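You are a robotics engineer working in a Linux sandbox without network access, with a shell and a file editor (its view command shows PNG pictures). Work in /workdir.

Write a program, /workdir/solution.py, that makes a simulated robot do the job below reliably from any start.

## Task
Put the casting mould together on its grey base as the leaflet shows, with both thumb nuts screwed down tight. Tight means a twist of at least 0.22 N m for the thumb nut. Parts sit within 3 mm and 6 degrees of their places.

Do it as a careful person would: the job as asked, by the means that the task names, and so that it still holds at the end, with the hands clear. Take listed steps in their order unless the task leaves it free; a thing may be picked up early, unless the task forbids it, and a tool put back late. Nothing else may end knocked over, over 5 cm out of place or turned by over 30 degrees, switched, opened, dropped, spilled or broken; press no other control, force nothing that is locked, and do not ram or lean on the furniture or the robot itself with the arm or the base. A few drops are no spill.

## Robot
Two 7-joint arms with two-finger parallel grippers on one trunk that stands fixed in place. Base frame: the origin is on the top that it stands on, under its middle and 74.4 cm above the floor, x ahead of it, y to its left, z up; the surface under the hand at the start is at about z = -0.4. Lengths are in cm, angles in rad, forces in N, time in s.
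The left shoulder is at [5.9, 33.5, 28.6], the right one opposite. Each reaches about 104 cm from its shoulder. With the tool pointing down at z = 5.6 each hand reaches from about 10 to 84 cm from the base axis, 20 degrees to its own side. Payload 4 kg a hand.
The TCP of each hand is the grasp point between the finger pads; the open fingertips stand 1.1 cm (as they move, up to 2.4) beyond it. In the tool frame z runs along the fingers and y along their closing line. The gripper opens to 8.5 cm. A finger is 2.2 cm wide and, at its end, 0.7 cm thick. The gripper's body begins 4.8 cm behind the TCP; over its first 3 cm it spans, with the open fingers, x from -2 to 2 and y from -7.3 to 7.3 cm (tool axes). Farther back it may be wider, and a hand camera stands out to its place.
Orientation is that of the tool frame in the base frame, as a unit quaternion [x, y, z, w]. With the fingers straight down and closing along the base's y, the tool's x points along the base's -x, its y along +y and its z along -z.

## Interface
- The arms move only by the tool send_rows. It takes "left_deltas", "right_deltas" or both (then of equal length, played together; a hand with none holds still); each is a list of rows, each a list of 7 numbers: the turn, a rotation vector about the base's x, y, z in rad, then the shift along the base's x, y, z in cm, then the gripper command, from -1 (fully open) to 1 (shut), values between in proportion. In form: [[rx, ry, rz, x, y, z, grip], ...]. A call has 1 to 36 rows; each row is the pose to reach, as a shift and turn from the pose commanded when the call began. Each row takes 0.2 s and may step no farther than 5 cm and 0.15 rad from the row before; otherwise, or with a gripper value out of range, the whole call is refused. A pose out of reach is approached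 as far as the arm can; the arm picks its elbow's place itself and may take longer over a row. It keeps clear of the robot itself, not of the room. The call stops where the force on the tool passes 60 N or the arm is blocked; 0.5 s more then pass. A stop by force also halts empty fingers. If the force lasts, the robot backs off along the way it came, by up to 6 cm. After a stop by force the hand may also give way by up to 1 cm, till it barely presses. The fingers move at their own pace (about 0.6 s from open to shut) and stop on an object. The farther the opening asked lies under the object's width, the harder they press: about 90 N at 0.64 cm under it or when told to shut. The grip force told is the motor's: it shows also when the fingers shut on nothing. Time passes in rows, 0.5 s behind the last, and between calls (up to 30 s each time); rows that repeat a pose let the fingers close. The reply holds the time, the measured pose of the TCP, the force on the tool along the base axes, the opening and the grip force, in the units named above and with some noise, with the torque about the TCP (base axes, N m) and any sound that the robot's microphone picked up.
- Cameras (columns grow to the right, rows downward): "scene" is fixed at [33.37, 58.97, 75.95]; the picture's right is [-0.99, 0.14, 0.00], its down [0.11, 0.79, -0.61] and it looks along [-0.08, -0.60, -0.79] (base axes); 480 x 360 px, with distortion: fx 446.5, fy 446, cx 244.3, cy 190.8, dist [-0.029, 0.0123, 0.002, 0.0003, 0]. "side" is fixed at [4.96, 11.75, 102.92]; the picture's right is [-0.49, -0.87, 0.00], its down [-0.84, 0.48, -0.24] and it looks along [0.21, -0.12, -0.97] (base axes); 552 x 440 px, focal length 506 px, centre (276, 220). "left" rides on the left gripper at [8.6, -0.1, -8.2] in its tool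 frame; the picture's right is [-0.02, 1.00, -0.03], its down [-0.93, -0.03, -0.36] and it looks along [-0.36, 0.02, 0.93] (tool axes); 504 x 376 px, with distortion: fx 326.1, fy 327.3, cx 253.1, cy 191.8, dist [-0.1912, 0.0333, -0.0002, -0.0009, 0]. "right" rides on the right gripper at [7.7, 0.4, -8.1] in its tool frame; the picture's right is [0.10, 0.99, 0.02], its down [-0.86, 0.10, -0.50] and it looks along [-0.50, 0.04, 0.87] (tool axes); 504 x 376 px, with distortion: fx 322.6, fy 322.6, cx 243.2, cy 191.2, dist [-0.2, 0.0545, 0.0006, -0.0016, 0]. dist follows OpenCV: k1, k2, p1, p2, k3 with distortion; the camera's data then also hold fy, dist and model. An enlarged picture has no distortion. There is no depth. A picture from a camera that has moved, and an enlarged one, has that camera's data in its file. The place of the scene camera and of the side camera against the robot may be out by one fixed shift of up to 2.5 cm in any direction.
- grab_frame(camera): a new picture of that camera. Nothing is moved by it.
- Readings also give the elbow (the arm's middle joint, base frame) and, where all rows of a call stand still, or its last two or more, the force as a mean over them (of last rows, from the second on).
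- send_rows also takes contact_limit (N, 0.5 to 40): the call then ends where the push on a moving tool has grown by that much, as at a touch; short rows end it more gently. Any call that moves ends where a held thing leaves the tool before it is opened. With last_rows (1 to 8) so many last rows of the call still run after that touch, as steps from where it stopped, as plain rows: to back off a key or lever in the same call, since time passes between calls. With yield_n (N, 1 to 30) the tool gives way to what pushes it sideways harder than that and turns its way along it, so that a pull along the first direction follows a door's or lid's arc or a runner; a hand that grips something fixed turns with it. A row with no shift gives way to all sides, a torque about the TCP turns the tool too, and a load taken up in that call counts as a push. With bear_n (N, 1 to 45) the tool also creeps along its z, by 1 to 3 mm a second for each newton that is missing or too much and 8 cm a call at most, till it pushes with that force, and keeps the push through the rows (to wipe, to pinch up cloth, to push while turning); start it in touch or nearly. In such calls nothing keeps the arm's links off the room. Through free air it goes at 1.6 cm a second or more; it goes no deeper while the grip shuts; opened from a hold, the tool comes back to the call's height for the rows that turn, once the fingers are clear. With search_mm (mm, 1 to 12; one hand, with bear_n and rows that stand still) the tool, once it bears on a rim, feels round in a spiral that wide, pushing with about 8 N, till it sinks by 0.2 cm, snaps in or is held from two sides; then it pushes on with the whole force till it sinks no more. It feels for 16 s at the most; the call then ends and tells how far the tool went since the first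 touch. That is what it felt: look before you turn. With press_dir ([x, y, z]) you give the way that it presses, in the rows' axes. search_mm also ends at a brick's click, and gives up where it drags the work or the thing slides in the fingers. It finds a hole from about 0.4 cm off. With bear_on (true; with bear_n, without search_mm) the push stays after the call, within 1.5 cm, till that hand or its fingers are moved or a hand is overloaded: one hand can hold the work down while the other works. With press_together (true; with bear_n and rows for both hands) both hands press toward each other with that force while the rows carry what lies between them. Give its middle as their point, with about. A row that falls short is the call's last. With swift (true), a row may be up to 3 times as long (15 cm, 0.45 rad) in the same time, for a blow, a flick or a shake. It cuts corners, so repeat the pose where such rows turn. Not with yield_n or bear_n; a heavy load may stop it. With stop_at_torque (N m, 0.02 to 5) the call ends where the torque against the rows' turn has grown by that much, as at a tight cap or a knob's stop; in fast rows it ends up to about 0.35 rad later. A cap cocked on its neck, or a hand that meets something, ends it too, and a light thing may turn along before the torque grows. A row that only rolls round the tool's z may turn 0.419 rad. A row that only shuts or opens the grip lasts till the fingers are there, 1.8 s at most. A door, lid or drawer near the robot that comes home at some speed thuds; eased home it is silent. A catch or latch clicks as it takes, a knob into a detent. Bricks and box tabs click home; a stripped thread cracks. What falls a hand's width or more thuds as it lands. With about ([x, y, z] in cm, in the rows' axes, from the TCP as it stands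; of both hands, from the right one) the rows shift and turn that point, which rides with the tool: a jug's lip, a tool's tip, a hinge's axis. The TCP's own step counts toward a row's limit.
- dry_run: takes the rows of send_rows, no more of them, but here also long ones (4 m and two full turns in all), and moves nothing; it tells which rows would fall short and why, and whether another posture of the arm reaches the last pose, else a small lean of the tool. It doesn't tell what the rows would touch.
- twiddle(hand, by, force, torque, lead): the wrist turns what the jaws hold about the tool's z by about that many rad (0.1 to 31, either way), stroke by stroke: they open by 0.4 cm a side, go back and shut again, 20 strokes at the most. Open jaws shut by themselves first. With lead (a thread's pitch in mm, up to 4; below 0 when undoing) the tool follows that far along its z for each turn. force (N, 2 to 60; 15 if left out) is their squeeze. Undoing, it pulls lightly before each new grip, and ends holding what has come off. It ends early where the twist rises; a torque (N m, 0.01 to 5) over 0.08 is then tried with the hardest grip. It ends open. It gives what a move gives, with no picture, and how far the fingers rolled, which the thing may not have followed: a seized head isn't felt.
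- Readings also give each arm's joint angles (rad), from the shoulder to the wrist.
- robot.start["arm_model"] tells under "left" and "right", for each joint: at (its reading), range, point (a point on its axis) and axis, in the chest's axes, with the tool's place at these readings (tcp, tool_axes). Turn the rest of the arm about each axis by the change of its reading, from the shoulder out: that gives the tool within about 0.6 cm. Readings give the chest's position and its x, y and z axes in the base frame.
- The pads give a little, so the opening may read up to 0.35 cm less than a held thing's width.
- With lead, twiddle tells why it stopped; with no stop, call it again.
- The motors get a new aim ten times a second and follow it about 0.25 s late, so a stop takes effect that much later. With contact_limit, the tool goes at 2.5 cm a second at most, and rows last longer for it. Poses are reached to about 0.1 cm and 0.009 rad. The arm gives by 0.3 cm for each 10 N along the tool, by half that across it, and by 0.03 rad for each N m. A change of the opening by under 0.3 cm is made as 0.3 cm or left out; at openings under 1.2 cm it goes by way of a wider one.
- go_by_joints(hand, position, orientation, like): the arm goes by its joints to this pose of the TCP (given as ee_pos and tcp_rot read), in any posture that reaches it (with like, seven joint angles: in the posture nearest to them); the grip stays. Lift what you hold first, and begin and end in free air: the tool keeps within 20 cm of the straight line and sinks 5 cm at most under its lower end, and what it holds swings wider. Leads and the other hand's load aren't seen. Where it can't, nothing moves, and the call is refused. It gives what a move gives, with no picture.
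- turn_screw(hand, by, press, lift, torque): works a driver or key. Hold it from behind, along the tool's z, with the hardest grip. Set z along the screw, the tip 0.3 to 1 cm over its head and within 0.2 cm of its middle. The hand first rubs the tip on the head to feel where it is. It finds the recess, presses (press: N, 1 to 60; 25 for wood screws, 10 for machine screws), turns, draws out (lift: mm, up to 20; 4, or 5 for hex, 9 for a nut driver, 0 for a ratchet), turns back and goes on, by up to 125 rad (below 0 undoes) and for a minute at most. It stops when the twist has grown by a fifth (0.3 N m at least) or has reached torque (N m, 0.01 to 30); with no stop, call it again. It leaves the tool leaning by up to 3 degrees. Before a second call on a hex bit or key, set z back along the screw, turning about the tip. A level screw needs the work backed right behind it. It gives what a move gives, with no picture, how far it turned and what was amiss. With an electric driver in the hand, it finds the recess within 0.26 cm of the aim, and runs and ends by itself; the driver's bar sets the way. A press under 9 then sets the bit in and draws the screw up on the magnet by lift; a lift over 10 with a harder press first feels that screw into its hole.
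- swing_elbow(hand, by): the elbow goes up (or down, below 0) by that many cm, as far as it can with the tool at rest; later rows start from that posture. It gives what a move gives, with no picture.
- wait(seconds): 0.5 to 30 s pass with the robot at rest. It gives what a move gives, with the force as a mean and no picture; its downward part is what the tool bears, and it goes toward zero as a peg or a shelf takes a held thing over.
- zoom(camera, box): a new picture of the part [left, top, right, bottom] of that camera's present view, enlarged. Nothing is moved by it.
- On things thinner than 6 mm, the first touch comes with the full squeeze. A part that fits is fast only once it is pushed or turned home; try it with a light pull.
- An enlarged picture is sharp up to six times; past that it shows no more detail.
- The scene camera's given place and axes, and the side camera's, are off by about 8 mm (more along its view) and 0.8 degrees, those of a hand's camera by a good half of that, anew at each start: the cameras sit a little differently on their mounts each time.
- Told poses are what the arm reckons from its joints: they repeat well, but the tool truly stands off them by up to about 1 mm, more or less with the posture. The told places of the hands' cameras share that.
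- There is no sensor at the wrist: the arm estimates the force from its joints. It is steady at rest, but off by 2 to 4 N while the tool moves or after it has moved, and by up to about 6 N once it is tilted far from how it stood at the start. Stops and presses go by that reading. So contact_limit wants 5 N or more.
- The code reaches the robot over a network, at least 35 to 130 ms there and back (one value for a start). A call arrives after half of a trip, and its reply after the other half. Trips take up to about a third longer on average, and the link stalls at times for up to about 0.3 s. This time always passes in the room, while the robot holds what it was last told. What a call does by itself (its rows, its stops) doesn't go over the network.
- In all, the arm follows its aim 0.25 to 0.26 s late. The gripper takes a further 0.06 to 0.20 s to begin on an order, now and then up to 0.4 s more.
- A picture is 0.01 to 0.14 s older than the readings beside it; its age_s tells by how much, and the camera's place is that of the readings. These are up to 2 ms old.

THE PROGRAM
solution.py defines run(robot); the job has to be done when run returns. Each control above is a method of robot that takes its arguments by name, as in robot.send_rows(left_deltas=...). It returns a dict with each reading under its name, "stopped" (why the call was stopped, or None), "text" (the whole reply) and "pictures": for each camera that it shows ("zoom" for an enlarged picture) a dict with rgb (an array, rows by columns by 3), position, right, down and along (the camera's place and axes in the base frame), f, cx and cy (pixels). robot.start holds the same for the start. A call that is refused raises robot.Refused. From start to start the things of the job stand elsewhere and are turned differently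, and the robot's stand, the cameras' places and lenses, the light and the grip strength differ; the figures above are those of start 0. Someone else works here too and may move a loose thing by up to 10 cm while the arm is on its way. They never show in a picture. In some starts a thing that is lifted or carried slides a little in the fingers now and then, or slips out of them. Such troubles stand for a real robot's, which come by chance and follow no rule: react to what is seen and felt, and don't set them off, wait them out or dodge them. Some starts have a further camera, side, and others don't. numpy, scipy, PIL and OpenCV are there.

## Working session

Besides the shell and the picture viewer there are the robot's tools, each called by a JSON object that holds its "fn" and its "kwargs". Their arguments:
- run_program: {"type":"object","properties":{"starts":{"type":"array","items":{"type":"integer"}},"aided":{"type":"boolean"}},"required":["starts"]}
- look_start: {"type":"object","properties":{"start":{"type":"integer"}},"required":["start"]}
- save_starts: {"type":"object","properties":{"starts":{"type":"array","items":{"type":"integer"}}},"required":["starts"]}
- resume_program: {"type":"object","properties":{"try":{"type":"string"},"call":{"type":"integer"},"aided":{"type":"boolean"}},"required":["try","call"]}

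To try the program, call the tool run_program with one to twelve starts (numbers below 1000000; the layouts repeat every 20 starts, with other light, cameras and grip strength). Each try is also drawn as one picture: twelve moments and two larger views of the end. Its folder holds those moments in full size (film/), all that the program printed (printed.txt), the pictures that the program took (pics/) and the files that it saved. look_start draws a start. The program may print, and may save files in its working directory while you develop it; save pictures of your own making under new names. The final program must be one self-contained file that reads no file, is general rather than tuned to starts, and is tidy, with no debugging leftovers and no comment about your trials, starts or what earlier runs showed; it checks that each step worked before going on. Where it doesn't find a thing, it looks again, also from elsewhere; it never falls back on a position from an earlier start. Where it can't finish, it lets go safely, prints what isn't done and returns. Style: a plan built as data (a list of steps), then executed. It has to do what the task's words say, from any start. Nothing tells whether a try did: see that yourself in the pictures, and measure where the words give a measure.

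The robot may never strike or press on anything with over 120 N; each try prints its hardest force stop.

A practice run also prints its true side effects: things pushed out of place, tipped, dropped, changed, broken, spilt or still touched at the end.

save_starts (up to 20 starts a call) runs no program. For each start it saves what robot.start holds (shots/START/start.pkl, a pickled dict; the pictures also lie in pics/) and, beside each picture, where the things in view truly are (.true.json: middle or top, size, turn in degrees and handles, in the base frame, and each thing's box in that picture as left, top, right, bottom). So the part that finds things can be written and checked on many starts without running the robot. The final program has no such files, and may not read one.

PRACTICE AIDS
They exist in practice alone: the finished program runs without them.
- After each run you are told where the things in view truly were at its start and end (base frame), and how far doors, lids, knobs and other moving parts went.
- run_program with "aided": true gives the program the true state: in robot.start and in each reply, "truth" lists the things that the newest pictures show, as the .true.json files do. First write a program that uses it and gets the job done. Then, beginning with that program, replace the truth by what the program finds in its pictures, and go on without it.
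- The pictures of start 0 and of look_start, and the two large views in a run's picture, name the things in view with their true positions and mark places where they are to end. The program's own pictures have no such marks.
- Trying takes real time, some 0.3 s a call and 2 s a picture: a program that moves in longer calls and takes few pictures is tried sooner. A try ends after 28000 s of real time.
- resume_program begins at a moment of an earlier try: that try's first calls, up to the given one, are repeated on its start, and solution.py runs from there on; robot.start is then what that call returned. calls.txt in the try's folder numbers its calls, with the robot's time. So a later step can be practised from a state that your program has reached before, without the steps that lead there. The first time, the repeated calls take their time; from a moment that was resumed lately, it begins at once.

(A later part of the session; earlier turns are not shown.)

```bash
cd /workdir && cat src/c_vision.py src/d_arm.py
```

```text
# ---------------------------------------------------------------- pictures

def lookup(image, pixels):
    pixels = pixels.astype(np.float32)
    return cv2.remap(image, pixels[..., 0], pixels[..., 1], cv2.INTER_LINEAR,
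                     borderMode=cv2.BORDER_REPLICATE)


def edge_field(image, faint=3.0):
    """For each pixel, the doubled direction of its gradient; about 1 long on a clear edge."""
    gx = cv2.Sobel(image, cv2.CV_32F, 1, 0, scale=1 / 8)
    gy = cv2.Sobel(image, cv2.CV_32F, 0, 1, scale=1 / 8)
    xx, yy, xy = (gx * gx).sum(2), (gy * gy).sum(2), (gx * gy).sum(2)
    level = cv2.dilate(xx + yy, np.ones((3, 3))) + faint ** 2
    return np.dstack([xx - yy, 2 * xy]) / level[..., None]


def doubled(normals):
    return np.c_[normals[:, 0] ** 2 - normals[:, 1] ** 2, 2 * normals[:, 0] * normals[:, 1]]


class Picture:
    """A picture with its camera: `told` is the camera's given pose, `pose` the corrected one."""

    def __init__(self, data, hand=None):
        self.hand, self.fingers = hand, []
        self.raw = np.asarray(data["rgb"])
        self.rgb = self.raw.astype(np.float32)
        self.pose = self.told = make_pose(data["position"], [data["right"], data["down"], data["along"]])
        self.focal = np.array([data["f"], data.get("fy", data["f"])])
        self.centre = np.array([data["cx"], data["cy"]]) - 0.5
        self.lens = np.array(data.get("dist", np.zeros(5)), float)
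        self.size = np.array(self.raw.shape[1::-1])

    @property
    def eye(self):
        return self.pose[:3, 3]

    def reseat(self, motion):
        """Moves the camera to where the picture shows it to be."""
        self.pose = motion @ self.pose

    def project(self, points, pose=None):
        pose = self.pose if pose is None else pose
        local = (points - pose[:3, 3]) @ pose[:3, :3]
        depth = np.maximum(local[..., 2], 1e-3)
        x, y = local[..., 0] / depth, local[..., 1] / depth
        k1, k2, p1, p2, k3 = self.lens
        r2 = np.minimum(x * x + y * y, 1.6)
        gain = 1 + r2 * (k1 + r2 * (k2 + r2 * k3)) + 2 * np.clip(p1 * y + p2 * x, -0.01, 0.01)
        return np.stack([x * gain + p2 * r2, y * gain + p1 * r2], -1) * self.focal + self.centre

    def contains(self, pixels, border=3):
        return ((pixels > border) & (pixels < self.size - 1 - border)).all(-1)

    def shows(self, points, others=()):
        shown = self.contains(self.project(points))
        for solid in [*self.fingers, *others]:
            shown &= ~solid.hides(points, self.eye, 0.04)
        return shown


class Trace:
    """The edges of a shape at a pose, as one picture should show them."""

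    def __init__(self, shape, pose, picture, others, pivot):
        points, tangents, weights = shape.contour(pose, picture.eye)
        shown = picture.shows(points, others)
        points, tangents = points[shown], tangents[shown]
        self.picture, self.weights = picture, weights[shown]
        self.share = self.weights.sum() / max(weights.sum(), 1)
        self.pixels = picture.project(points)
        along = unit(picture.project(points + 0.01 * tangents) - self.pixels)
        self.along, self.normals = along, along[:, ::-1] * (1, -1)
        self.zoom = picture.focal[0] / np.linalg.norm(pose[:3, 3] - picture.eye)
        axes = pivot[:3, :3].T
        motions = [*axes, *(np.cross(axis, points - pivot[:3, 3]) for axis in axes)]
        self.flow = np.stack([picture.project(points + 1e-3 * m) - self.pixels
                              for m in motions], -1) * 1e3

    def offsets(self, window):
        """How far off, in pixels, the picture has an edge by each sample (nan for none)."""
        steps = np.arange(-np.ceil(window) - 1.5, np.ceil(window) + 1.6, 0.5)
        line = self.pixels[:, None] + steps[:, None] * self.normals[:, None]
        colours = sum(lookup(self.picture.rgb, line + t * self.along[:, None])
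                      for t in (-1.5, 0, 1.5)) / 6
        rise = colours[:, 4:] + colours[:, 3:-1] - colours[:, 1:-3] - colours[:, :-4]
        slope = np.linalg.norm(rise, axis=2)
        before, here, after, steps = slope[:, :-2], slope[:, 1:-1], slope[:, 2:], steps[3:-3]
        peaks = (here >= before) & (here >= after) & (here > 5)
        merit = peaks * np.sqrt(here) * np.exp(-(steps / window) ** 2)
        best = np.arange(len(merit)), merit.argmax(1)
        bend = np.minimum(before[best] - 2 * here[best] + after[best], -1e-6)
        found = steps[best[1]] + 0.25 * (before[best] - after[best]) / bend
        return np.where(merit[best] > 0, found, np.nan)


# support: the share of the edges in view that are found; share: how much of the shape is in view
Fit = namedtuple("Fit", "pose support share evidence", defaults=(0.0, 0.0, 0.0))


def traces_of(shape, pose, pictures, others, pivot):
    traces = [Trace(shape, pose, picture, others, pivot) for picture in pictures]
    return [trace for trace in traces if len(trace.weights) >= 6]


def nudged(pose, pivot, change):
    return pivot @ shift(change[:3]) @ turn(change[3:]) @ inverse(pivot) @ pose


def roughly(shape, pose, pictures, slack, others=(), pivot=None):
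    """Searches within the slack (shifts and turns in the pivot's axes) for the best pose."""
    pivot = pose if pivot is None else pivot
    traces = traces_of(shape, pose, pictures, others, pivot)
    if not traces:
        return pose
    random, slack = np.random.default_rng(0), np.array(slack, float)
    fields = [edge_field(cv2.GaussianBlur(t.picture.rgb, (0, 0), 0.7)) for t in traces]
    changes = np.r_[np.zeros((1, 6)), random.uniform(-1, 1, (3000, 6)) * slack]
    for spread in (0.12, 0.06, 0.03):
        scores = 0
        for trace, field in zip(traces, fields):
            some = slice(None, None, len(trace.weights) // 200 + 1)
            flow = trace.flow[some]
            sweep = np.median(np.linalg.norm(flow * slack, axis=(1, 2)))
            field = cv2.GaussianBlur(field, (0, 0), np.clip(0.5 * spread * sweep, 1, 12))
            pixels = trace.pixels[some] + np.tensordot(changes, flow, (1, 2))
            wanted = doubled(trace.normals[some]) * trace.weights[some, None]
            scores = scores + np.tensordot(lookup(field, pixels), wanted)
        scores *= 1 - 0.02 * ((changes / np.maximum(slack, 1e-6)) ** 2).sum(1)
        best = changes[np.argsort(-scores)[:20]]
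        changes = np.r_[best, np.repeat(best, 50, 0) + random.normal(0, 0.6, (1000, 6)) * spread * slack]
    return nudged(pose, pivot, best[0])


def closely(shape, pose, pictures, slack, others=(), pivot=None):
    """Draws a pose that is about right onto the edges in the pictures."""
    pivot = pose if pivot is None else pivot
    stiffness = np.diag(1 / np.maximum(slack, 1e-6) ** 2)
    change = np.zeros(6)
    for reach in (0.15, 0.08, 0.05, 0.04):
        traces = traces_of(shape, nudged(pose, pivot, change), pictures, others, pivot)
        if not traces:
            return Fit(pose)
        windows = [max(1.5, reach * trace.zoom) for trace in traces]
        misses = np.concatenate([t.offsets(w) / w for t, w in zip(traces, windows)])
        rates = np.concatenate([np.einsum("ni,nij->nj", t.normals, t.flow) / w
                                for t, w in zip(traces, windows)])
        weights = np.concatenate([trace.weights for trace in traces])
        misses, step = np.nan_to_num(misses, nan=1e3), np.zeros(6)
        for width in (1.0, 0.7, 0.5, 0.4, 0.4):
            trust = weights / (1 + ((misses - rates @ step) / width) ** 2) ** 2
            step = np.linalg.solve(rates.T * trust @ rates + stiffness,
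                                   rates.T @ (trust * misses) - stiffness @ change)
        change += step
    support = np.average(np.abs(misses - rates @ step) < 0.6, weights=weights)
    return Fit(nudged(pose, pivot, change), support, max(trace.share for trace in traces),
               weights.sum() * (support - 0.5))


def fit(shape, pose, pictures, slack, others=(), pivot=None):
    pivot = pose if pivot is None else pivot
    pose = roughly(shape, pose, pictures, slack, others, pivot)
    return closely(shape, pose, pictures, slack, others, pivot)


# ---------------------------------------------------------------- the arms

DOWN = turn(PI * Y)
WIDEST = 8.5
GAPE = 1.2  # how much wider than a part the fingers open to pass it


class Setback(Exception):
    """An attempt failed in a way that another one may mend."""


def fingertip(opening):
    """How far the fingertips stand beyond the TCP."""
    return np.sqrt(5.75 ** 2 - (opening / 2 - 0.55) ** 2) - 3.33


def finger_boxes(opening):
    tip, pad = fingertip(opening), opening / 2
    tiers = [(1.1, pad, pad + 0.75, tip, tip - 0.6), (1.1, pad, pad + 1.35, tip - 0.6, tip - 3.7),
             (1.4, pad, pad + 3.1, tip - 3.7, tip - 5.6), (1.95, pad, pad + 1.4, tip - 3.7, -4.5),
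             (1.95, 0.6, pad + 1.2, -4.0, -7.0), (0.9, 3.0, 4.6 + pad / 2, tip - 5.0, -6.0),
             (0.9, 3.0, 6.3 + pad / 4, -5.0, -9.0)]
    return [box((-x, x), (i * y0, i * y1), zs) for x, y0, y1, *zs in tiers for i in BOTH]


def skin(boxes, step):
    """Points all over the boxes, as balls (x, y, z, radius) without size."""
    points = []
    for b in boxes:
        axes = [np.linspace(-h, h, int(2 * h / step) + 2) for h in b.half]
        grid = np.stack(np.meshgrid(*axes), -1).reshape(-1, 3)
        grid = apply(b.pose, grid[(np.abs(grid) > b.half - 1e-6).any(1)])
        points.append(grid[b.gap(grid) < 0.2 * b.corner + 1e-3])
    points = np.vstack(points)
    return np.c_[points, np.zeros(len(points))]


def carried(poses, balls):
    """The balls, given in a frame, at each of that frame's poses."""
    return np.vstack([np.c_[apply(pose, balls[:, :3]), balls[:, 3]] for pose in poses])


def clearance(balls, solids, enough=3.0):
    """The least gap between balls and solids, as far as it is under `enough`."""
    low = (balls[:, :3] - balls[:, 3:]).min(0) - enough
    high = (balls[:, :3] + balls[:, 3:]).max(0) + enough
    for solid in solids:
        middle, span = solid.pose[:3, 3], np.abs(solid.pose[:3, :3]) @ solid.half
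        if (middle + span > low).all() and (middle - span < high).all():
            near = balls[(np.abs(balls[:, :3] - middle) < span + balls[:, 3:] + enough).all(1)]
            if len(near):
                enough = min(enough, (solid.gap(near[:, :3]) - near[:, 3]).min())
    return enough


class Chain:
    """The kinematics of one arm."""

    def __init__(self, model, chest):
        self.limits = np.array(model["range"])
        self.points, self.axes = np.array(model["point"]) + chest, unit(np.array(model["axis"]))
        self.tcp = make_pose(np.add(model["tcp"], chest), model["tool_axes"])
        upright = self.frames(-np.array([model["at"]]))[0]
        self.tcp = upright[6] @ self.tcp
        self.points = np.array([apply(f, p) for f, p in zip(upright, self.points)])
        self.axes = np.round([f[:3, :3] @ a for f, a in zip(upright, self.axes)])

    def frames(self, joints):
        """How each link is displaced, for each row of joint angles."""
        frame, frames = np.eye(4), []
        for point, axis, angles in zip(self.points, self.axes, joints.T):
            step = np.tile(np.eye(4), (len(angles), 1, 1))
            step[:, :3, :3] = Rotation.from_rotvec(angles[:, None] * axis).as_matrix()
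            step[:, :3, 3] = point - step[:, :3, :3] @ point
            frame = frame @ step
            frames.append(frame)
        return np.stack(frames, 1)

    def tools(self, joints):
        return self.frames(joints)[:, 6] @ self.tcp

    def balls(self, joints):
        """Balls that cover the arm from above the shoulder to the gripper's palm."""
        frames = self.frames(np.atleast_2d(joints))
        shoulder, elbow, wrist = (frames[:, i, :3] @ np.r_[self.points[i], 1] for i in (1, 3, 5))
        tcp = (frames[:, 6] @ self.tcp)[:, :3, 3]
        balls = [(elbow, 6.0), (wrist, 5.0)]
        balls += [(shoulder + t * (elbow - shoulder), 4.9) for t in np.linspace(0.4, 0.9, 6)]
        balls += [(elbow + t * (wrist - elbow), 4.3) for t in np.linspace(0.15, 0.85, 6)]
        balls += [(wrist + t * (tcp - wrist), 4.2) for t in np.linspace(0.12, 0.66, 6)]
        return np.vstack([np.c_[middle, np.full(len(middle), r)] for middle, r in balls])

    def postures(self, pose):
        """Joint angles for a pose, for several elbow places and both wrist flips, and their costs."""
        swivel = np.repeat([0, -0.3, 0.3, -0.6, 0.6, -1.0, 1.0], 2)
        flip, sign = np.resize(BOTH, len(swivel)), self.axes[:, 2]
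        upper, fore = np.diff(self.points[[1, 3, 5], 2])
        goal = apply(pose @ inverse(self.tcp), self.points[5])
        aim = np.tile(goal - np.r_[self.points[0, :2], self.points[1, 2]], (len(swivel), 1))
        for _ in range(3):
            bend = np.arccos(np.clip(((aim ** 2).sum(1) - upper ** 2 - fore ** 2) / (2 * upper * fore), -1, 1))
            out, aside = fore * np.sin(bend) * [np.cos(swivel), sign[2] * np.sin(swivel)]
            radial = np.sqrt(np.maximum((aim[:, :2] ** 2).sum(1) - aside ** 2, 0))
            joints = np.c_[sign[0] * (np.arctan2(aim[:, 1], aim[:, 0]) - np.arctan2(aside, radial)),
                           np.arctan2(radial, aim[:, 2]) - np.arctan2(out, upper + fore * np.cos(bend)),
                           swivel, bend]
            forearm = self.frames(joints)[:, 3]
            miss = goal - forearm[:, :3] @ np.r_[self.points[5], 1]
            aim += miss
        w = forearm[:, :3, :3].transpose(0, 2, 1) @ pose[:3, :3] @ self.tcp[:3, :3].T
        joints = np.c_[joints, sign[4] * np.arctan2(flip * w[:, 1, 2], flip * w[:, 0, 2]),
                       flip * np.arccos(np.clip(w[:, 2, 2], -1, 1)),
                       sign[6] * np.arctan2(flip * w[:, 2, 1], -flip * w[:, 2, 0])]
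        spare = np.minimum(joints - self.limits[:, 0], self.limits[:, 1] - joints).min(1)
        cost = (0.6 * np.abs(swivel) + 0.2 * np.abs(joints[:, 4]) + 4 * np.maximum(0.3 - spare, 0)
                + 3 * np.maximum(0.35 - np.abs(joints[:, 5]), 0) + 2 * np.maximum(0.9 - bend, 0))
        possible = (spare > 0.06) & (bend > 0.4) & (np.linalg.norm(miss, axis=1) < 0.3)
        return joints, np.where(possible, cost, np.inf)


class Hand:
    """One arm with its gripper and camera."""

    def __init__(self, robot, name, readings):
        self.robot, self.name, self.readings = robot, name, readings
        self.chain = Chain(robot.start["arm_model"][name], robot.start["chest position"])
        self.lens = Picture(robot.start["pictures"][name])
        self.told_mount = inverse(self.pose) @ self.lens.told
        self.correction, self.balance = np.eye(4), 1.0
        self.aim, self.asked = self.pose, WIDEST
        self.load, self.hold = None, None  # the part in the fingers, and the tool's pose in its frame
        self.width = 0.0                   # the part's width between the fingers
        self.visit = None                  # the access by which the hand has gone in among things

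    def read(self, what):
        return np.array(self.readings[f"{self.name}_{what}"])

    @property
    def pose(self):
        return shift(self.read("ee_pos")) @ turn(Rotation.from_quat(self.read("tcp_rot")).as_rotvec())

    @property
    def joints(self):
        return self.read("joint angles")

    @property
    def opening(self):
        return float(self.read("width"))

    @property
    def mount(self):
        return self.told_mount @ self.correction

    def balls(self, opening, step):
        """Balls, in the tool's frame, that cover the fingers, the palm and the cameras on the wrist."""
        return np.vstack([skin(finger_boxes(opening), step), self.body()])

    def body(self):
        return np.array([(*apply(self.mount, -1.2 * Z), 3.0), (-4.0, 0, -9.0, 2.8),
                         *((5.6, y, -16.3, 2.4) for y in (-3, 0, 3)), *((0, 0, -z, 4.2) for z in (10, 15, 20))])

    def call(self, control, **arguments):
        try:
            reply = getattr(self.robot, control)(**arguments)
        except self.robot.Refused as refusal:
            raise Setback(f"the {self.name} arm refused {control}: {refusal}") from None
        self.readings.update({key: value for key, value in reply.items() if key.startswith(HANDS)})
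        if control != "zoom":
            self.aim = self.pose
        if part := self.load:
            part.pose = self.pose @ inverse(self.hold)
            if not self.feels(self.width) or "left the tool" in (reply["stopped"] or ""):
                part.astray, self.load, self.asked = True, None, self.width + GAPE
                raise Setback(f"a {part.kind.name} slipped out of the fingers")
        return reply

    def feels(self, width):
        """Whether the fingers have stopped on something this wide."""
        return -min(0.4, width / 2) < self.opening - width < 0.3

    def send(self, changes, **options):
        grip = float(np.clip(1 - 2 * self.asked / WIDEST, -1, 1))
        rows = [[*map(float, change[3:]), *map(float, change[:3]), grip] for change in changes]
        aim = moved(self.aim, changes[-1])
        reply = self.call("send_rows", **{f"{self.name}_deltas": rows}, **options)
        self.aim = moved(aim, difference(aim, self.pose) * (1 if reply["stopped"] else 0.45))
        return reply

    def move(self, goal, step=2.5, **options):
        """Goes straight to a pose, in rows of about `step`."""
        change = difference(self.aim, goal)
        count = int(max(np.linalg.norm(change[:3]) / step, np.linalg.norm(change[3:]) / 0.1)) + 1
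        return self.send(np.linspace(0, change, min(count, 36) + 1)[1:], **options)

    def sink(self, goal, step, way=Z):
        """Lines up with a pose and goes to it against `way`, or as far as the first touch."""
        change = difference(self.aim, goal)
        depth = change[:3] @ way
        left = np.linspace(depth, 0, min(int(abs(depth) / step) + 1, 36) + 1)[1:]
        self.send(change - np.outer(left, np.r_[way, 0, 0, 0]), contact_limit=8)

    def grip(self, opening):
        self.asked = opening
        if abs(opening - self.opening) > 0.2:
            self.send(np.zeros((1, 6)))

    def leave(self):
        """Comes out from among things the way it went in."""
        if visit := self.visit:
            if not self.load:
                self.grip(self.asked)
            depth = difference(self.pose, visit.gate)[:3] @ visit.way
            if depth > 0.2:
                self.move(shift(depth * visit.way) @ self.pose, 0.9)
            self.move(visit.hover.pose, 2)
            self.visit = None

    def swing(self, goal, joints):
        """Goes to a pose by the joints."""
        reply = self.call("go_by_joints", hand=self.name, position=goal[:3, 3].tolist(),
                          orientation=Rotation.from_matrix(goal[:3, :3]).as_quat().tolist(), like=joints.tolist())
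        if reply["stopped"] or distance(self.pose, goal) > 2:
            raise Setback(f"the {self.name} arm stopped on its way: {reply['stopped']}")

    def twist(self, by, torque, pitch):
        """Screws a nut on by so much; tells whether the twist rose to the torque before that."""
        while by > 0.3:
            reply = self.call("twiddle", hand=self.name, by=float(min(by, 30)), torque=torque, lead=float(10 * pitch))
            self.asked = self.width + GAPE
            if reply["stopped"]:
                return "rose to the torque" in reply["stopped"]
            by -= max(reply["fingers rolled"], 1)
        return False

    def facing(self, eye, target):
        """The tool poses at which the camera looks from a place at a target."""
        return [pointing(eye, target) @ turn(roll * Z) @ inverse(self.mount) for roll in np.arange(12) * PI / 6]

    def picture(self, low, high):
        """An enlarged picture of a part of the view, given in shares of its width and height."""
        corners = np.r_[low * self.lens.size, high * self.lens.size]
        data = self.call("zoom", camera=self.name, box=corners.tolist())["pictures"]["zoom"]
        picture = Picture(data, self)
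        self.correct(picture)
        tool = self.tool_in(picture)
        picture.fingers = [b.at(tool) for b in finger_boxes(self.opening)]
        return picture

    def correct(self, picture):
        picture.pose = picture.told @ self.correction
        picture.rgb = (picture.raw * self.balance).astype(np.float32)

    def picture_of(self, points, border):
        """A picture that the points fill, with so many cm round them."""
        camera = self.pose @ self.mount
        around = points[:, None] + border * np.r_[camera[:3, :2].T, -camera[:3, :2].T]
        shares = np.clip(self.lens.project(around.reshape(-1, 3), camera) / self.lens.size, 0, 1)
        half = np.clip(np.ptp(shares, axis=0).max() / 2, 0.1, 0.5)
        middle = np.clip((shares.min(0) + shares.max(0)) / 2, half, 1 - half)
        return self.picture(middle - half, middle + half)

    def tool_in(self, picture):
        """The tool's pose at the time of a picture."""
        return picture.told @ inverse(self.told_mount)
```

```bash
cd /workdir && cat src/e_find.py; sed -n 1,200p src/f_scene.py
```

```text
# ---------------------------------------------------------------- calibration

def calibrate(sightings, scale):
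    """The base's pose, the kit's scale and each camera's correction.

    A sighting is (hand, told camera pose, base pose in that camera for the given scale).
    """
    def unpack(x):
        return (shift(x[:3]) @ turn(x[3] * Z), x[4],
                {name: moved(np.eye(4), x[5 + 6 * i:11 + 6 * i]) for i, name in enumerate(HANDS)})

    def misses(x):
        base, size, corrections = unpack(x)
        errors = [x[5:] / np.repeat([0.6, 0.01, 0.6, 0.01, 0.04], 3)]
        for name, told, seen in sightings:
            arm_error = shift(BOTH[HANDS.index(name)] * x[17:])
            errors.append(difference(base, arm_error @ told @ corrections[name] @ scaled(seen, size / scale))
                          / (0.035, 0.035, 0.02, 0.003, 0.003, 0.0015))
        return np.concatenate(errors)

    first = sightings[0][1] @ sightings[0][2]
    guess = np.r_[first[:3, 3], yaw_of(first), scale, np.zeros(15)]
    return unpack(least_squares(misses, guess, loss="soft_l1", x_scale="jac").x)


# ---------------------------------------------------------------- finding things

WORKSPACE = np.array([(-18.0, -58.0), (64.0, 66.0)])
LEAFLET = 43.0


class FlatView:
    """Pictures taken from one place, laid onto an area of a plane."""

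    def __init__(self, pictures, plane, cell, area):
        self.cell = cell
        xs, ys = (np.arange(low, high, cell) for low, high in np.transpose(area))
        self.points = apply(plane, np.dstack([*np.meshgrid(xs, ys), np.zeros((len(ys), len(xs)))]))
        self.rgb = np.zeros(self.points.shape, np.float32)
        self.seen = np.zeros(self.points.shape[:2], bool)
        for picture in pictures:
            pixels = picture.project(self.points)
            inside = picture.contains(pixels, 1)
            softness = 0.35 * cell * picture.focal[0] / apply(inverse(plane), picture.eye)[2]
            self.rgb[inside] = lookup(cv2.GaussianBlur(picture.rgb, (0, 0), softness), pixels)[inside]
            self.seen |= inside
        inner = cv2.erode(self.seen.astype(np.uint8), np.ones((3, 3)))
        self.field = cv2.GaussianBlur(edge_field(self.rgb, 4.0) * inner[..., None], (0, 0), 0.8)

    def matches(self, shape, poses, level, colour=None, least=0.22):
        """(score, pose) of the places where the shape's edges at that level show, best first."""
        half = int(shape.reach / self.cell) + 2
        span = np.arange(-half, half + 1) * self.cell
        grid = np.dstack([*np.meshgrid(span, span), np.full((len(span),) * 2, level - 0.05)])
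        tinted = None if colour is None else colour.mask(self.rgb).astype(np.float32)
        best, which = np.zeros(self.seen.shape, np.float32), np.zeros(self.seen.shape, int)
        for index, pose in enumerate(poses):
            points, tangents, _ = shape.contour(pose, 1e4 * Z)
            on_top = np.abs(points[:, 2] - level) < 0.5
            cells = np.round(points[on_top, :2] / self.cell).astype(int) + half
            stencil = np.zeros((len(span), len(span), 2), np.float32)
            np.add.at(stencil, (cells[:, 1], cells[:, 0]), -doubled(tangents[on_top]) / len(cells))
            score = sum(cv2.filter2D(self.field[..., i], -1, stencil[..., i], borderType=0) for i in (0, 1))
            if colour is not None:
                face = np.min([b.gap(grid.reshape(-1, 3)) for b in shape.solids(pose)], 0) < 0
                face = (face / max(face.sum(), 1)).reshape(grid.shape[:2]).astype(np.float32)
                score *= np.minimum(1.5 * cv2.filter2D(tinted, -1, face, borderType=0), 1)
            which[score > best] = index
            best = np.maximum(best, score)
        apart = np.ones((2 * int(1.5 / self.cell) + 1,) * 2)
        peaks = np.argwhere((best == cv2.dilate(best, apart)) & (best > least))
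        found = [(best[row, col], shift(*self.points[row, col, :2], 0) @ poses[which[row, col]])
                 for row, col in peaks]
        return sorted(found, key=lambda match: -match[0])


def area_around(point, reach):
    return np.clip([point[:2] - reach, point[:2] + reach], *WORKSPACE)


def spun(pose, turns, step):
    """The pose at all yaws that look different."""
    count = int(np.ceil(2 * PI / turns / step)) if turns else 1
    return [turn(2 * PI / max(turns, 1) * i / count * Z) @ pose for i in range(count)]


def twins(kind):
    """The turns that leave a part looking the same."""
    spins = [turn(2 * PI * i / (kind.turns or 16) * Z) for i in range(kind.turns or 16)]
    return spins + [FLIP @ spin for spin in spins if kind.reversible]


def alike(kind, one, other, shift_by, turn_by):
    """Whether two poses of a part differ by less than so much."""
    if distance(one, other) > shift_by:
        return False
    if not kind.turns:
        return one[:3, 2] @ other[:3, 2] > np.cos(turn_by)
    return any(angle(one @ twin, other) < turn_by for twin in twins(kind))


def standing_matches(kind, shape, pictures, height, area):
    """(score, pose) of the places where a part may stand upright with its middle at that height."""
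    level, radius = height + shape.half[2], np.linalg.norm(shape.half[:2])
    cell = np.clip(radius / 30, 0.12, 0.3)
    view = FlatView(pictures, shift(level * Z), cell, area)
    return view.matches(shape, spun(shift(height * Z), kind.turns, 2 * cell / radius), level, kind.colour)


def tumbled_matches(kind, shape, picture, place, known, size=128):
    """Rough poses, in any attitude, at which a part may lie near a place, best first.

    `known` are points on the edges of other things; these edges are left out.
    """
    cell, eye = np.clip(shape.reach / 16, 0.17, 0.5), picture.eye
    planes = [pointing(place + lift * unit(eye - place), eye) @ shift(-(X + Y) * cell * size / 2)
              for lift in (0, 2.5, 5, 7.5)]
    layers = []
    for plane in planes:
        view = FlatView([picture], plane, cell, [(0, 0), (cell * (size - 0.5),) * 2])
        local, apex = apply(inverse(plane), known), apply(inverse(plane), eye)
        x, y, _ = (apex + (local - apex) * apex[2] / (apex[2] - local[:, 2:])).T / cell
        free = np.histogram2d(y, x, [np.arange(size + 1) - 0.5] * 2)[0] == 0
        free = cv2.GaussianBlur(free.astype(np.float32), (0, 0), 0.7) ** 2
        layers.append([*(view.field.transpose(2, 0, 1) * free), 0.3 * kind.colour.mask(view.rgb)])
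    spectra, found = rfft2(np.float32(layers)), []
    rolls, surface = spun(np.eye(4), 1, 2 * cell / shape.reach), skin(shape.boxes, 2 * cell)[:, :3]
    for lean in np.arange(0, 1.6 if kind.turns else 3.2, PI / 14):
        for spin in spun(np.eye(4), kind.turns, 0.24 / max(np.sin(lean), 0.01)):
            attitude = turn(lean * X) @ spin
            points, tangents, weights = shape.contour(attitude, 1e4 * Z)
            stencils = np.zeros((len(rolls), size, size, 3), np.float32)
            for roll, stencil in zip(rolls, stencils):
                x, y, _ = np.round(apply(roll, points) / cell).astype(int).T
                wanted = -doubled(apply(roll, tangents)) * weights[:, None]
                np.add.at(stencil[..., :2], (y, x), wanted / np.linalg.norm(wanted, axis=1).sum())
                x, y, _ = np.round(apply(roll @ attitude, surface) / cell).astype(int).T
                np.add.at(stencil[..., 2], (y, x), 1 / len(x))
            products = np.einsum("rijc,pcij->rpij", rfft2(stencils, axes=(1, 2)).conj(), spectra)
            for roll, scores in zip(rolls, irfft2(products)):
                index, y, x = np.unravel_index(scores.argmax(), scores.shape)
                middle = planes[index] @ shift(x * cell, y * cell, 0)
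                slant = np.cross(Z, unit(apply(inverse(middle), eye)))
                found.append((scores.max(), middle @ turn(slant) @ roll @ attitude))
    return [pose for _, pose in sorted(found, key=lambda match: -match[0])]


def spot_base(stops, height):
    """The base's rough pose and scale, from groups of pictures with a place each."""
    found = []
    for pictures in stops:
        view = FlatView(pictures, shift(height * Z), 0.25, area_around(pictures[0].eye, 36))
        for scale in np.arange(1.0, 1.5, 0.05):
            shape = Shape(*base_model(), scale)
            found += [(*match, scale, shape, pictures)
                      for match in view.matches(shape, spun(shift(height * Z), 2, 0.08), height)[:1]]
    fits = [(fit(shape, pose, pictures, (0.6, 0.6, 1.2, 0, 0, 0.06)), scale)
            for _, pose, scale, shape, pictures in sorted(found, key=lambda match: -match[0])[:3]]
    return max(fits, key=lambda pair: pair[0].support, default=(Fit(None), 1))


def grey_of(base, scale, picture):
    """The colour that the base's grey top has in a picture."""
    points = apply(base, np.c_[circle(6.1 * scale), np.zeros(48)])
    return np.median(lookup(picture.rgb, picture.project(points[picture.shows(points)])[None])[0], 0)


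def spot_mat(stops, table):
    """The mat's frame (on its far edge), its extent along that edge, and the leaflet's place."""
    views = [FlatView(pictures, shift(table * Z), 0.5, WORKSPACE) for pictures in stops]
    points = views[0].points
    clear = [view.seen & ~np.any([f.hides(points.reshape(-1, 3), pictures[0].eye, 0.3)
                                  for f in pictures[0].fingers], 0).reshape(view.seen.shape)
             for view, pictures in zip(views, stops)]
    votes = sum(MAT.mask(view.rgb) & seen for view, seen in zip(views, clear))
    mask = cv2.morphologyEx((votes > 0.4 * sum(clear)).astype(np.uint8), cv2.MORPH_OPEN, np.ones((3, 3)))
    _, labels = cv2.connectedComponents(mask)
    mat = points[labels == 1 + np.bincount(labels.ravel(), minlength=2)[1:].argmax()]
    if len(mat) < 4000:
        raise Setback("the mat was not found")
    hull = cv2.convexHull(mat[:, :2].astype(np.float32))[:, 0]
    frames = [turn(yaw * Z) for yaw in np.arange(-0.5, 0.5, 0.005)]
    frame = min(frames, key=lambda f: np.ptp(hull @ f[:2, :2], axis=0).prod())
    (_, right), (far, left) = np.percentile(apply(inverse(frame), mat)[:, :2], (0.2, 99.8), axis=0)
    frame = frame @ shift(far, 0, table)

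    x, y, _ = np.concatenate([apply(inverse(frame), points[seen]) for seen in clear]).T
    red, _, blue = np.concatenate([view.rgb[seen] for view, seen in zip(views, clear)]).T
    paleness, beyond = blue / (red + 1), (x > 0.7) & (x < 13) & (y > right) & (y < left)
    paper = np.sign(paleness - np.mean(np.percentile(paleness[beyond], (25, 85)))) * beyond
    middle, foot = max(itertools.product(np.arange(right, left), np.arange(1, 9, 0.5)),
                       key=lambda place: paper[(abs(y - place[0]) < LEAFLET / 2) & (x > place[1])].sum())
    return frame, (right, left), (foot, middle)


# ---------------------------------------------------------------- the scene

@dataclass(eq=False)
class Part:
    """A thing on the table. Once it is fitted, `seat` is its pose in the base's frame."""
    kind: Kind
    shape: Shape
    pose: np.ndarray
    seat: np.ndarray = None
    astray: bool = False  # it has to be looked for, beginning at its pose

    def solids(self):
        return self.shape.solids(self.pose)

    def points(self):
        return apply(self.pose, self.shape.points)


class Scene:
    """What is known of the robot's surroundings."""

    def __init__(self, hands):
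        self.stand = [column(0, 0, 5.5, (-2, 5.5)), column(0, 0, 4.3, (5, 10)),
                      box((-10, 6.5), (-3.3, 3.3), (8.5, 12.5)),
                      column(0, 0, 2.3, (0, 100)).at(shift(-1, 0, 11) @ turn(-0.3 * Y))]
        for x, y, _ in (hand.chain.points[0] for hand in hands):
            self.stand += [column(x, y, 4.8, (-2, 20)), column(x, y, 6.3, (20, 33.5)),
                           box((x - 5.4, x + 5.4), (y - 5.4, y + 5.4), (-2, 0.5)),
                           box((x - 7, x), (y - 2.8, y + 2.8), (-2, 11))]
        self.table, self.scale, self.base = 0.0, 1.25, None
        self.shapes, self.parts, self.slots = {}, [], []
        self.furnish(turn(0.2 * Z) @ shift(46, 0, 0), (-36, 45), (3, 15))

    def furnish(self, mat, edges, leaflet):
        """Places the walls, the leaflet and the neighbour's things, which all go by the mat."""
        (right, left), (foot, middle) = edges, leaflet
        self.mat, self.edges = mat, edges
        sheet = box((0, 14), (-LEAFLET / 2 - 2, LEAFLET / 2 + 2), (0, 31))
        self.room = [solid.at(mat) for solid in (
            box((-120, 60), (right - 40, right - 3.2), (-80, 150)), box((23, 60), (-90, 120), (-80, 150)),
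            box((-17, 6), (left + 1.5, left + 60), (0, 11.5)), box((-42, -17), (left + 1.5, left + 60), (0, 6)),
            sheet.at(shift(foot - 0.5, middle, 0) @ turn(0.42 * Y)))]

    def floor(self, height=0.0):
        return box((-60, 120), (-120, 120), (self.table - 30, self.table + height))

    def rack(self):
        k = self.scale
        return [box((-5.9 * k, 5.9 * k), (-2.0 * k, 2.0 * k), (0, RACK_TOP * k))
                .at(raised(slot, self.table - slot[2, 3])) for slot in self.slots]

    def things(self, without=()):
        known = [self.base, *(part for part in self.parts if not part.astray)]
        return [solid for part in known if part and part not in without for solid in part.solids()]

    def solids(self, without=()):
        return self.stand + self.room + self.rack() + self.things(without)

    def all_of(self, kind):
        return [part for part in self.parts if part.kind is kind]

    def loose(self, kind):
        return [part for part in self.all_of(kind) if part.seat is None and not part.astray]

    def strays(self, kind):
        return [part for part in self.all_of(kind) if part.astray]

    def open_seats(self, kind):
        seats = [shift(np.multiply(seat[:3], self.scale)) @ turn(seat[3] * Z) for seat in seats_of(kind)]
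        taken = [part.seat for part in self.all_of(kind) if part.seat is not None]
        return [seat for seat in seats if all(distance(seat, other) > 1 for other in taken)]

    def note(self, part, pose):
        """Notes where a part was seen, and whether that is in one of its seats."""
        part.pose, part.astray = pose, False
        for seat, twin in itertools.product(self.open_seats(part.kind), twins(part.kind)):
            place = self.base.pose @ seat @ twin
            play = difference(place, pose)
            screwed = min(play[2], 0) * (part.kind is NUT)
            if abs(play[5]) < 0.2 and alike(part.kind, raised(place, screwed), pose, 0.25, 0.09):
                part.pose, part.seat = moved(raised(place, screwed), play * (1, 1, 0, 0, 0, 1)), seat
                return

    def built(self):
        return [self.base] + [part for part in self.parts if part.seat is not None]

    def mould(self):
        """The base and all that is fitted to it, as one shape."""
        placed = [(part.shape, inverse(self.base.pose) @ part.pose) for part in self.built()]
        return Shape(np.vstack([shape.edges(pose) for shape, pose in placed]),
                     [solid for shape, pose in placed for solid in shape.solids(pose)])

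    def move_mould(self, pose):
        motion = pose @ inverse(self.base.pose)
        for part in self.built():
            part.pose = motion @ part.pose

    def spots(self, part, attitude=np.eye(4)):
        """Free places where a part can be put down in that attitude, the handiest first."""
        half = np.abs(attitude[:3, :3]) @ part.shape.half
        if part.kind.plate and half[1] < 1:
            free = [slot for slot in self.slots if clearance(np.array([[*slot[:3, 3], 1]]), self.things()) > 0]
            return [raised(slot, half[2] - part.shape.half[2]) @ attitude
                    for slot in sorted(free, key=lambda slot: -slot[0, 3])[:3]]
        solids, radius = self.solids(), np.linalg.norm(half[:2])
        places = [np.array([x, y, self.table + half[2]]) for x in range(12, 42, 3) for y in range(-30, 30, 3)]
        room = [(clearance(np.array([[*place, radius]]), solids, 6.0), place) for place in places]
        room.sort(key=lambda pair: 0.15 * np.linalg.norm(pair[1][:2] - (30, -4)) - pair[0])
        return [shift(place) @ turn(yaw * Z) @ attitude
                for gap, place in room[:3] if gap > 0.5 for yaw in (0, 3 * PI / 4)]

    def gap_under(self, nut):
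        return (inverse(self.base.pose) @ nut.pose)[2, 3] - (COLLAR_TOP + NUT_HALF) * self.scale

    def guides(self, shape, seat):
        """The fitted parts whose grooves or notches a plate runs in."""
        balls = skin(shape.solids(seat), 0.5)
        return [part for part in self.built()[1:] if clearance(balls, part.shape.solids(part.seat)) < 0.15]


# ---------------------------------------------------------------- planning moves

CARRY_HEIGHT = 11.5
LEVERS = np.array([3, 3, 3, 3, 2, 2, 1])  # how much each joint moves the tool
TILTS = np.radians([0, 15, -15, 30, -30, 45, -45, 58, -58])
Stance = namedtuple("Stance", "cost pose joints")
# The hand gets at a part's place from a hover, by way of a gate, and from there against `way`.
Access = namedtuple("Access", "cost hover gate way place")
Grasp = namedtuple("Grasp", "cost hand part grip width access")
Meeting = namedtuple("Meeting", "cost give take")
NO_STANCE = Stance(np.inf, None, None)


def cheapest(options, default=None):
    return min((option for option in options if option and option.cost < np.inf),
               key=lambda option: option.cost, default=default)


def nearest(accesses, joints):
    """The best of the accesses for an arm that comes from these joint angles."""
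    return cheapest(a._replace(cost=a.cost + 0.2 * np.abs(a.hover.joints - joints).max()) for a in accesses)


def crowding(gap, least, ample):
    """The cost of passing things at this gap."""
    return np.inf if gap < least else 2 * max(ample - gap, 0) / (ample - least)


def along_pads(tool, direction):
    return unit(direction - (direction @ tool[:3, 1]) * tool[:3, 1])


def grip_for(pinch, tilt, shape, scale, ups):
    """The tool's pose in the part's frame for a pinch, leant about the closing line; None if it can't hold.

    The fingertips keep off the surface on which the part rests with one of `ups` pointing up.
    """
    width = pinch.width * scale
    tip = scaled(pinch.pose, scale) @ turn(tilt * Y) @ shift((0.85 - 0.6 * abs(np.sin(tilt))) * Z)
    for up in ups:
        heights, way = shape.points @ up, along_pads(tip, up)
        corners = apply(tip, np.c_[rectangle(1.1, width / 2 + 0.7), np.zeros(4)])
        lack = heights.min() + min(0.2, np.ptp(heights) / 4) - (corners @ up).min()
        tip = shift(max(lack, 0) * way / max(way @ up, 0.3)) @ tip
    pad = [(x, width / 2 - 0.02, -z) for x in np.linspace(-0.8, 0.8, 5) for z in np.linspace(0.2, 1.8, 5)]
    if min(b.gap(apply(tip, np.array(pad))).min() for b in shape.boxes) > 0:
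        return None
    return tip @ shift(-fingertip(width) * Z)


class Pilot:
    """Finds ways for the arms that keep clear of things, and moves them there."""

    def __init__(self, hands, scene):
        self.hands, self.scene = hands, scene
        self.random = np.random.default_rng(0)
        self.tried = []  # gates that were used; a further attempt prefers others

    def other(self, hand):
        return self.hands[hand is self.hands[0]]

    def rest(self, hand):
        """The joint angles in which an arm is out of the other one's way."""
        heading = 1.0 if hand.name == "left" else yaw_of(self.scene.mat) + 0.2
        return np.array([hand.chain.axes[0, 2] * heading, -0.1, 0, 1.6, 0, 1.55, np.clip(hand.joints[6], -2.8, 2.8)])

    def arm(self, hand, joints):
        """Solids round an arm, with a margin."""
        joints = np.atleast_2d(joints)
        tool = np.array([(0, 0, -1, 4), (0, 4, -6, 3.5), (0, -4, -6, 3.5), (*hand.mount[:3, 3], 3.5)])
        balls = np.vstack([hand.chain.balls(joints), carried(hand.chain.tools(joints), tool)])
        return [column(x, y, r + 1.5, (z - r - 1, z + r + 1)) for x, y, z, r in balls]

    def obstacles(self, hand, without=()):
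        """What a hand has to keep clear of while the other arm is at rest."""
        return self.scene.solids(without) + self.arm(self.other(hand), self.rest(self.other(hand)))

    def stance(self, hand, start, end, solids):
```

```bash
cd /workdir && sed -n 200,460p src/f_scene.py
```

```text
    def stance(self, hand, start, end, solids):
        """The best posture at `start` from which the tool can go straight to `end`."""
        (first, cost), (last, more) = hand.chain.postures(start), hand.chain.postures(end)
        costs = np.maximum(cost, more) + np.where(np.abs(first - last).max(1) < 1.0, 0, np.inf)
        best = NO_STANCE
        for i in np.argsort(costs):
            if costs[i] < best.cost:
                gap = clearance(hand.chain.balls(np.array([first[i], last[i]])), solids)
                best = cheapest([best, Stance(costs[i] + crowding(gap, 0.5, 3), start, first[i])], NO_STANCE)
        return best

    def viewpoint(self, hand, poses, solids=None):
        """The stance, among tool poses, that is safe and soonest reached."""
        solids = (solids or self.obstacles(hand)) + [self.scene.floor(8)]
        balls = hand.balls(WIDEST, 2.0)
        stances = [self.stance(hand, pose, pose, solids) for pose in poses
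                   if clearance(carried([pose], balls), solids) > 2]
        return cheapest(s._replace(cost=s.cost + 0.5 * np.abs(s.joints - hand.joints).max())
                        for s in stances if s.cost < np.inf)

    def vantage(self, hand, target, flaw, arm):
        """The best stance from which a camera sees the target past the other arm.

        flaw() gives the cost of the direction from the target to the camera.
        """
        def cost_of(eye):
            ray = unit(eye - target)
            line = np.c_[np.linspace(target + 4 * ray, eye, 14), np.zeros(14)]
            gap = min(clearance(line[4:], arm), clearance(line, self.scene.stand + self.scene.room) + 1)
            return 2 * crowding(gap, -1, 3) + flaw(ray)

        camera = hand.pose @ hand.mount
        if unit(apply(inverse(camera), target))[2] > 0.95 and cost_of(camera[:3, 3]) < 1:
            if 26 < np.linalg.norm(camera[:3, 3] - target) < 50:
                return Stance(0, hand.pose, hand.joints)
        eyes = [target + reach * apply(turn(heading * Z) @ turn(-slope * Y), X)
                for reach, slope, count in ((34, 0.6, 16), (42, 0.8, 16), (36, 1.1, 10), (36, 1.4, 4))
                for heading in np.arange(count) * 2 * PI / count]
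        best = NO_STANCE
        for cost, eye in sorted(((cost_of(eye), eye) for eye in eyes), key=lambda pair: pair[0]):
            if cost + 0.6 < best.cost:
                stance = self.viewpoint(hand, hand.facing(eye, target), self.scene.solids() + arm)
                if stance and clearance(self.sweep(hand, stance.joints, stance.joints), arm) > 2:
                    blocked = clearance(self.sweep(hand, hand.joints, stance.joints), arm) < 1
                    cost += stance.cost + 0.5 * abs(stance.joints[0] - self.rest(hand)[0]) + 3 * blocked
                    best = cheapest([best, stance._replace(cost=cost)])
        return best

    def look(self, target, flaw):
        """Points the camera of an empty hand at a target; gives that hand, or None."""
        stances = {hand: self.vantage(hand, target, flaw, self.arm(self.other(hand), self.rest(self.other(hand))))
                   for hand in self.hands if not hand.load}
        hand = min(stances, key=lambda hand: stances[hand].cost)
        if stances[hand].cost == np.inf:
            return None
        hand.grip(WIDEST)
        self.go(hand, stances[hand])
        return hand

    def watch(self, hand, part, grip):
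        """Brings the other hand's camera to where it sees, from the side, the place that this hand visits."""
        watcher, place = self.other(hand), hand.visit.place
        target = place[:3, 3] + 2 * Z
        down = self.stance(hand, place @ grip, hand.pose, [])
        arm = self.arm(hand, [hand.joints] + [down.joints] * (down.joints is not None))
        own = unit((place @ grip @ hand.mount)[:3, 3] - target)

        def flaw(ray):
            edge_on = part.kind.plate * max(0.5 - abs(ray @ place[:3, 1]), 0)
            return 12 * (max(ray @ own - 0.6, 0) + edge_on) + 3 * max(ray[2] - 0.65, 0)

        stance = self.vantage(watcher, target, flaw, arm)
        if stance.cost < np.inf:
            watcher.grip(WIDEST)
            self.travel(watcher, stance)

    def access(self, hand, shape, place, grip, fingers, rise, solids):
        """How the hand gets at a part in a place, with the gate so far (a vector) from it; or None."""
        tool = place @ grip
        if tool[2, 2] > -0.45 or clearance(carried([tool], fingers), [self.scene.floor()]) < 0.1:
            return None
        hover = self.stance(hand, self.hover_over(shape, place, tool, rise), tool, solids)
        if hover.cost == np.inf:
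            return None
        path = [shift(rise * t) @ tool for t in (0, 0.5, 1)]
        path += [moved(path[2], difference(path[2], hover.pose) * t) for t in (0.3, 0.65, 1)]
        cost = (hover.cost + 1.5 * np.arccos(min(-tool[2, 2], 1))
                + 2 * sum(distance(gate, path[2]) < 1.5 and angle(gate, path[2]) < 0.3 for gate in self.tried)
                + crowding(clearance(carried(path, fingers), solids, 1.0), 0.15, 1.0)
                + crowding(clearance(carried(path[3:], skin(shape.solids(inverse(grip)), 1.0)), solids, 0.6), 0, 0.6))
        return Access(cost, hover, path[2], unit(rise), place) if cost < np.inf else None

    def hover_over(self, shape, place, tool, rise):
        out = Z - tool[:3, 2]
        climb = self.scene.table + CARRY_HEIGHT - apply(place, shape.points)[:, 2].min() - rise[2]
        return shift(rise + out / out[2] * max(climb, 1)) @ tool

    def picks(self, hand, part, pinch, tilt, ups):
        """The grasps by which a hand can take a part where it lies."""
        width = pinch.width * self.scene.scale
        solids, fingers = self.obstacles(hand, [part]), hand.balls(width + GAPE, 0.7)
        for place in (part.pose @ twin for twin in twins(part.kind)):
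            grip = grip_for(pinch, tilt, part.shape, self.scene.scale, [place[2, :3], *ups])
            if grip is not None:
                access = self.access(hand, part.shape, place, grip, fingers, 3 * along_pads(place @ grip, Z), solids)
                if access:
                    cost = access.cost + 0.1 * np.abs(access.hover.joints - hand.joints).max()
                    yield Grasp(cost, hand, part, grip, width, access)

    def puts(self, hand, part, grip, width, places, rise):
        """The accesses by which a hand can bring a part, so gripped, to one of the places."""
        solids, fingers = self.obstacles(hand, [part]), hand.balls(width + GAPE, 0.7)
        return [access for place, twin in itertools.product(places, twins(part.kind))
                if (access := self.access(hand, part.shape, place @ twin, grip, fingers, rise * Z, solids))]

    def put(self, hand, places, rise):
        """The best access for the part in a hand, or None."""
        return nearest(self.puts(hand, hand.load, hand.hold, hand.width, places, rise), hand.joints)

    def grasp(self, parts, places, rise, tilts=TILTS):
        """The best grasp that takes one of the parts to one of the places, or None."""
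        best = None
        for tilt, hand, pinch, part in itertools.product(tilts, self.hands, parts[0].kind.pinches, parts):
            if best and best.cost < 3 * abs(tilt) + 0.6:
                continue
            puts = {}
            for grasp in self.picks(hand, part, pinch, tilt, [Z]):
                if not best or grasp.cost < best.cost:
                    key = tuple(grasp.grip[:3, 3].round(1))
                    if key not in puts:
                        puts[key] = self.puts(hand, part, grasp.grip, grasp.width, places, rise)
                    if put := nearest(puts[key], grasp.access.hover.joints):
                        best = cheapest([best, grasp._replace(cost=grasp.cost + put.cost)])
        return best

    def salvage(self, parts):
        """The best grasp on fallen parts, if possible one from which the other hand can take over; or None."""
        kind = parts[0].kind
        choices = itertools.product(self.hands, parts, kind.pinches + FALLEN_PLATE * kind.plate,
                                    np.radians(np.arange(-60, 61, 15) if kind.plate else np.arange(-180, 180, 15)))
        grasps = sorted((grasp for choice in choices for grasp in self.picks(*choice, [])), key=lambda g: g.cost)
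        return next((g for g in grasps if any(self.takeovers(g.hand, g.part, g.grip, g.width))), cheapest(grasps))

    def takeovers(self, giver, part, hold, held_width):
        """The grasps by which the other hand can take, upright, a part that is held so."""
        taker = self.other(giver)
        gripper = finger_boxes(held_width) + finger_boxes(held_width + GAPE)
        gripper += [column(x, y, r, (z - r, z + r)) for x, y, z, r in giver.body()]
        solids = [solid.at(hold @ shift(-back * Z)) for solid in gripper for back in (0, 3, 7)]
        for pinch, tilt in itertools.product(part.kind.pinches, TILTS):
            upright, width = grip_for(pinch, tilt, part.shape, self.scene.scale, [Z]), pinch.width * self.scene.scale
            if upright is not None:
                balls = carried([upright @ shift(-back * Z) for back in (0, 3, 7)], taker.balls(width + GAPE, 0.9))
                grasp = cheapest(Grasp(crowding(clearance(carried([twin], balls), solids, 1.5), 0.25, 1.5),
                                       taker, part, twin @ upright, width, None) for twin in twins(part.kind))
                if grasp:
                    yield grasp

    def meeting(self, giver, places, rise):
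        """The giver's access and the taker's grasp for passing a part from hand to hand; or None."""
        taker, part, solids = self.other(giver), giver.load, self.scene.solids([giver.load])
        solids.append(self.scene.floor(8))

        def worth(grasp):
            puts = self.puts(taker, part, grasp.grip, grasp.width, places, rise)
            return grasp.cost + min([put.cost for put in puts] + [10 + grasp.grip[2, 2]])

        def straight(hand, place, grip):
            tool = place @ grip
            outward = tool[1, 2] * BOTH[HANDS.index(hand.name)]
            if tool[2, 2] > 0.4 or outward > 0.3 or clearance(carried([tool], hand.balls(WIDEST, 2.0)), solids) < 2:
                return None
            hover = self.stance(hand, tool @ shift(-11 * Z), tool, solids)
            return cheapest([Access(hover.cost, hover, tool @ shift(-4 * Z), -tool[:3, 2], place)])

        for grasp in sorted(self.takeovers(giver, part, giver.hold, giver.width), key=worth)[:4]:
            meetings = []
            for attitude in Rotation.random(1500, self.random).as_rotvec():
                place = shift(self.random.uniform((22, -15, 14), (42, 20, 42))) @ turn(attitude)
                if (give := straight(giver, place, giver.hold)) and (take := straight(taker, place, grasp.grip)):
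                    gap = clearance(taker.chain.balls(take.hover.joints), self.arm(giver, give.hover.joints), 8)
                    cost = give.cost + take.cost + crowding(gap, 2, 8) + 0.08 * place[2, 3]
                    meetings.append(Meeting(cost, give, grasp._replace(access=take)))
            if meeting := cheapest(meetings):
                return meeting
        return None

    def enter(self, hand, access):
        """Takes a hand to the hover of an access."""
        self.tried.append(access.gate)
        self.go(hand, access.hover)
        hand.visit = access

    def go(self, hand, stance):
        """Takes an arm to a stance; the other one first makes room, if it has to."""
        other = self.other(hand)
        lower = [shift(0, 0, -6), shift(0, 0, -12)]
        balls = np.vstack([self.sweep(hand, hand.joints, stance.joints),
                           carried(lower, self.sweep(hand, stance.joints, stance.joints))])
        if clearance(balls, self.arm(other, other.joints)) < 2.5:
            self.park(other)
        self.travel(hand, stance)

    def park(self, hand):
        joints = self.rest(hand)
        pose = hand.chain.tools(joints[None])[0]
        if distance(pose, hand.pose) > 3:
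            self.travel(hand, Stance(0, pose, joints))

    def sweep(self, hand, start, end):
        """Balls that cover an arm and its load on the way from one posture to another."""
        joints = np.linspace(start, end, int(np.ceil(np.abs((end - start) * LEVERS).max() / 0.2)) + 1)
        balls = hand.balls(hand.opening, 2.0)
        if hand.load:
            balls = np.vstack([balls, skin(hand.load.shape.solids(inverse(hand.hold)), 1.5)])
        return np.vstack([hand.chain.balls(joints), carried(hand.chain.tools(joints), balls)])

    def route(self, hand, end):
        """The postures by way of which an arm gets to another; free ways are grown from both ends."""
        other, start = self.other(hand), hand.joints
        solids = self.scene.solids([hand.load]) + self.arm(other, other.joints) + [self.scene.floor(7)]
        margin = min(clearance(self.sweep(hand, joints, joints), solids, 2.4) for joints in (start, end)) - 0.4

        def free(one, two):
            return clearance(self.sweep(hand, one, two), solids, margin) >= margin

        if free(start, end):
            return []
        sides = [[start]], [[end]]
        for attempt in range(1200):
            margin = min(margin, 2.4 - attempt / 600)
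            one, two = (side[self.random.integers(len(side))][-1] for side in sides)
            swerve = self.random.normal(0, 1, 7) * self.random.uniform(0.05, 0.3 + attempt / 2000)
            via = np.clip(one + self.random.uniform() * (two - one) + swerve, *(hand.chain.limits * 0.95).T)
            if via[3] < 0.4 or not free(via, via):
                continue
            links = []
            for side in sides:
                others = sorted(side[1:], key=lambda way: np.linalg.norm((way[-1] - via) * LEVERS))
                way = next((way for way in side[:1] + others[:2] if free(way[-1], via)), None)
                if way:
                    side.append(way + [via])
                    links.append(way[1:])
            if len(links) == 2:
                return links[0] + [via] + links[1][::-1]
        raise Setback(f"the {hand.name} arm found no free way")

    def travel(self, hand, stance):
        if np.abs(stance.joints - hand.joints).max() < 0.002:
            return
        for joints in self.route(hand, stance.joints):
            hand.swing(hand.chain.tools(joints[None])[0], joints)
        hand.swing(stance.pose, stance.joints)
```

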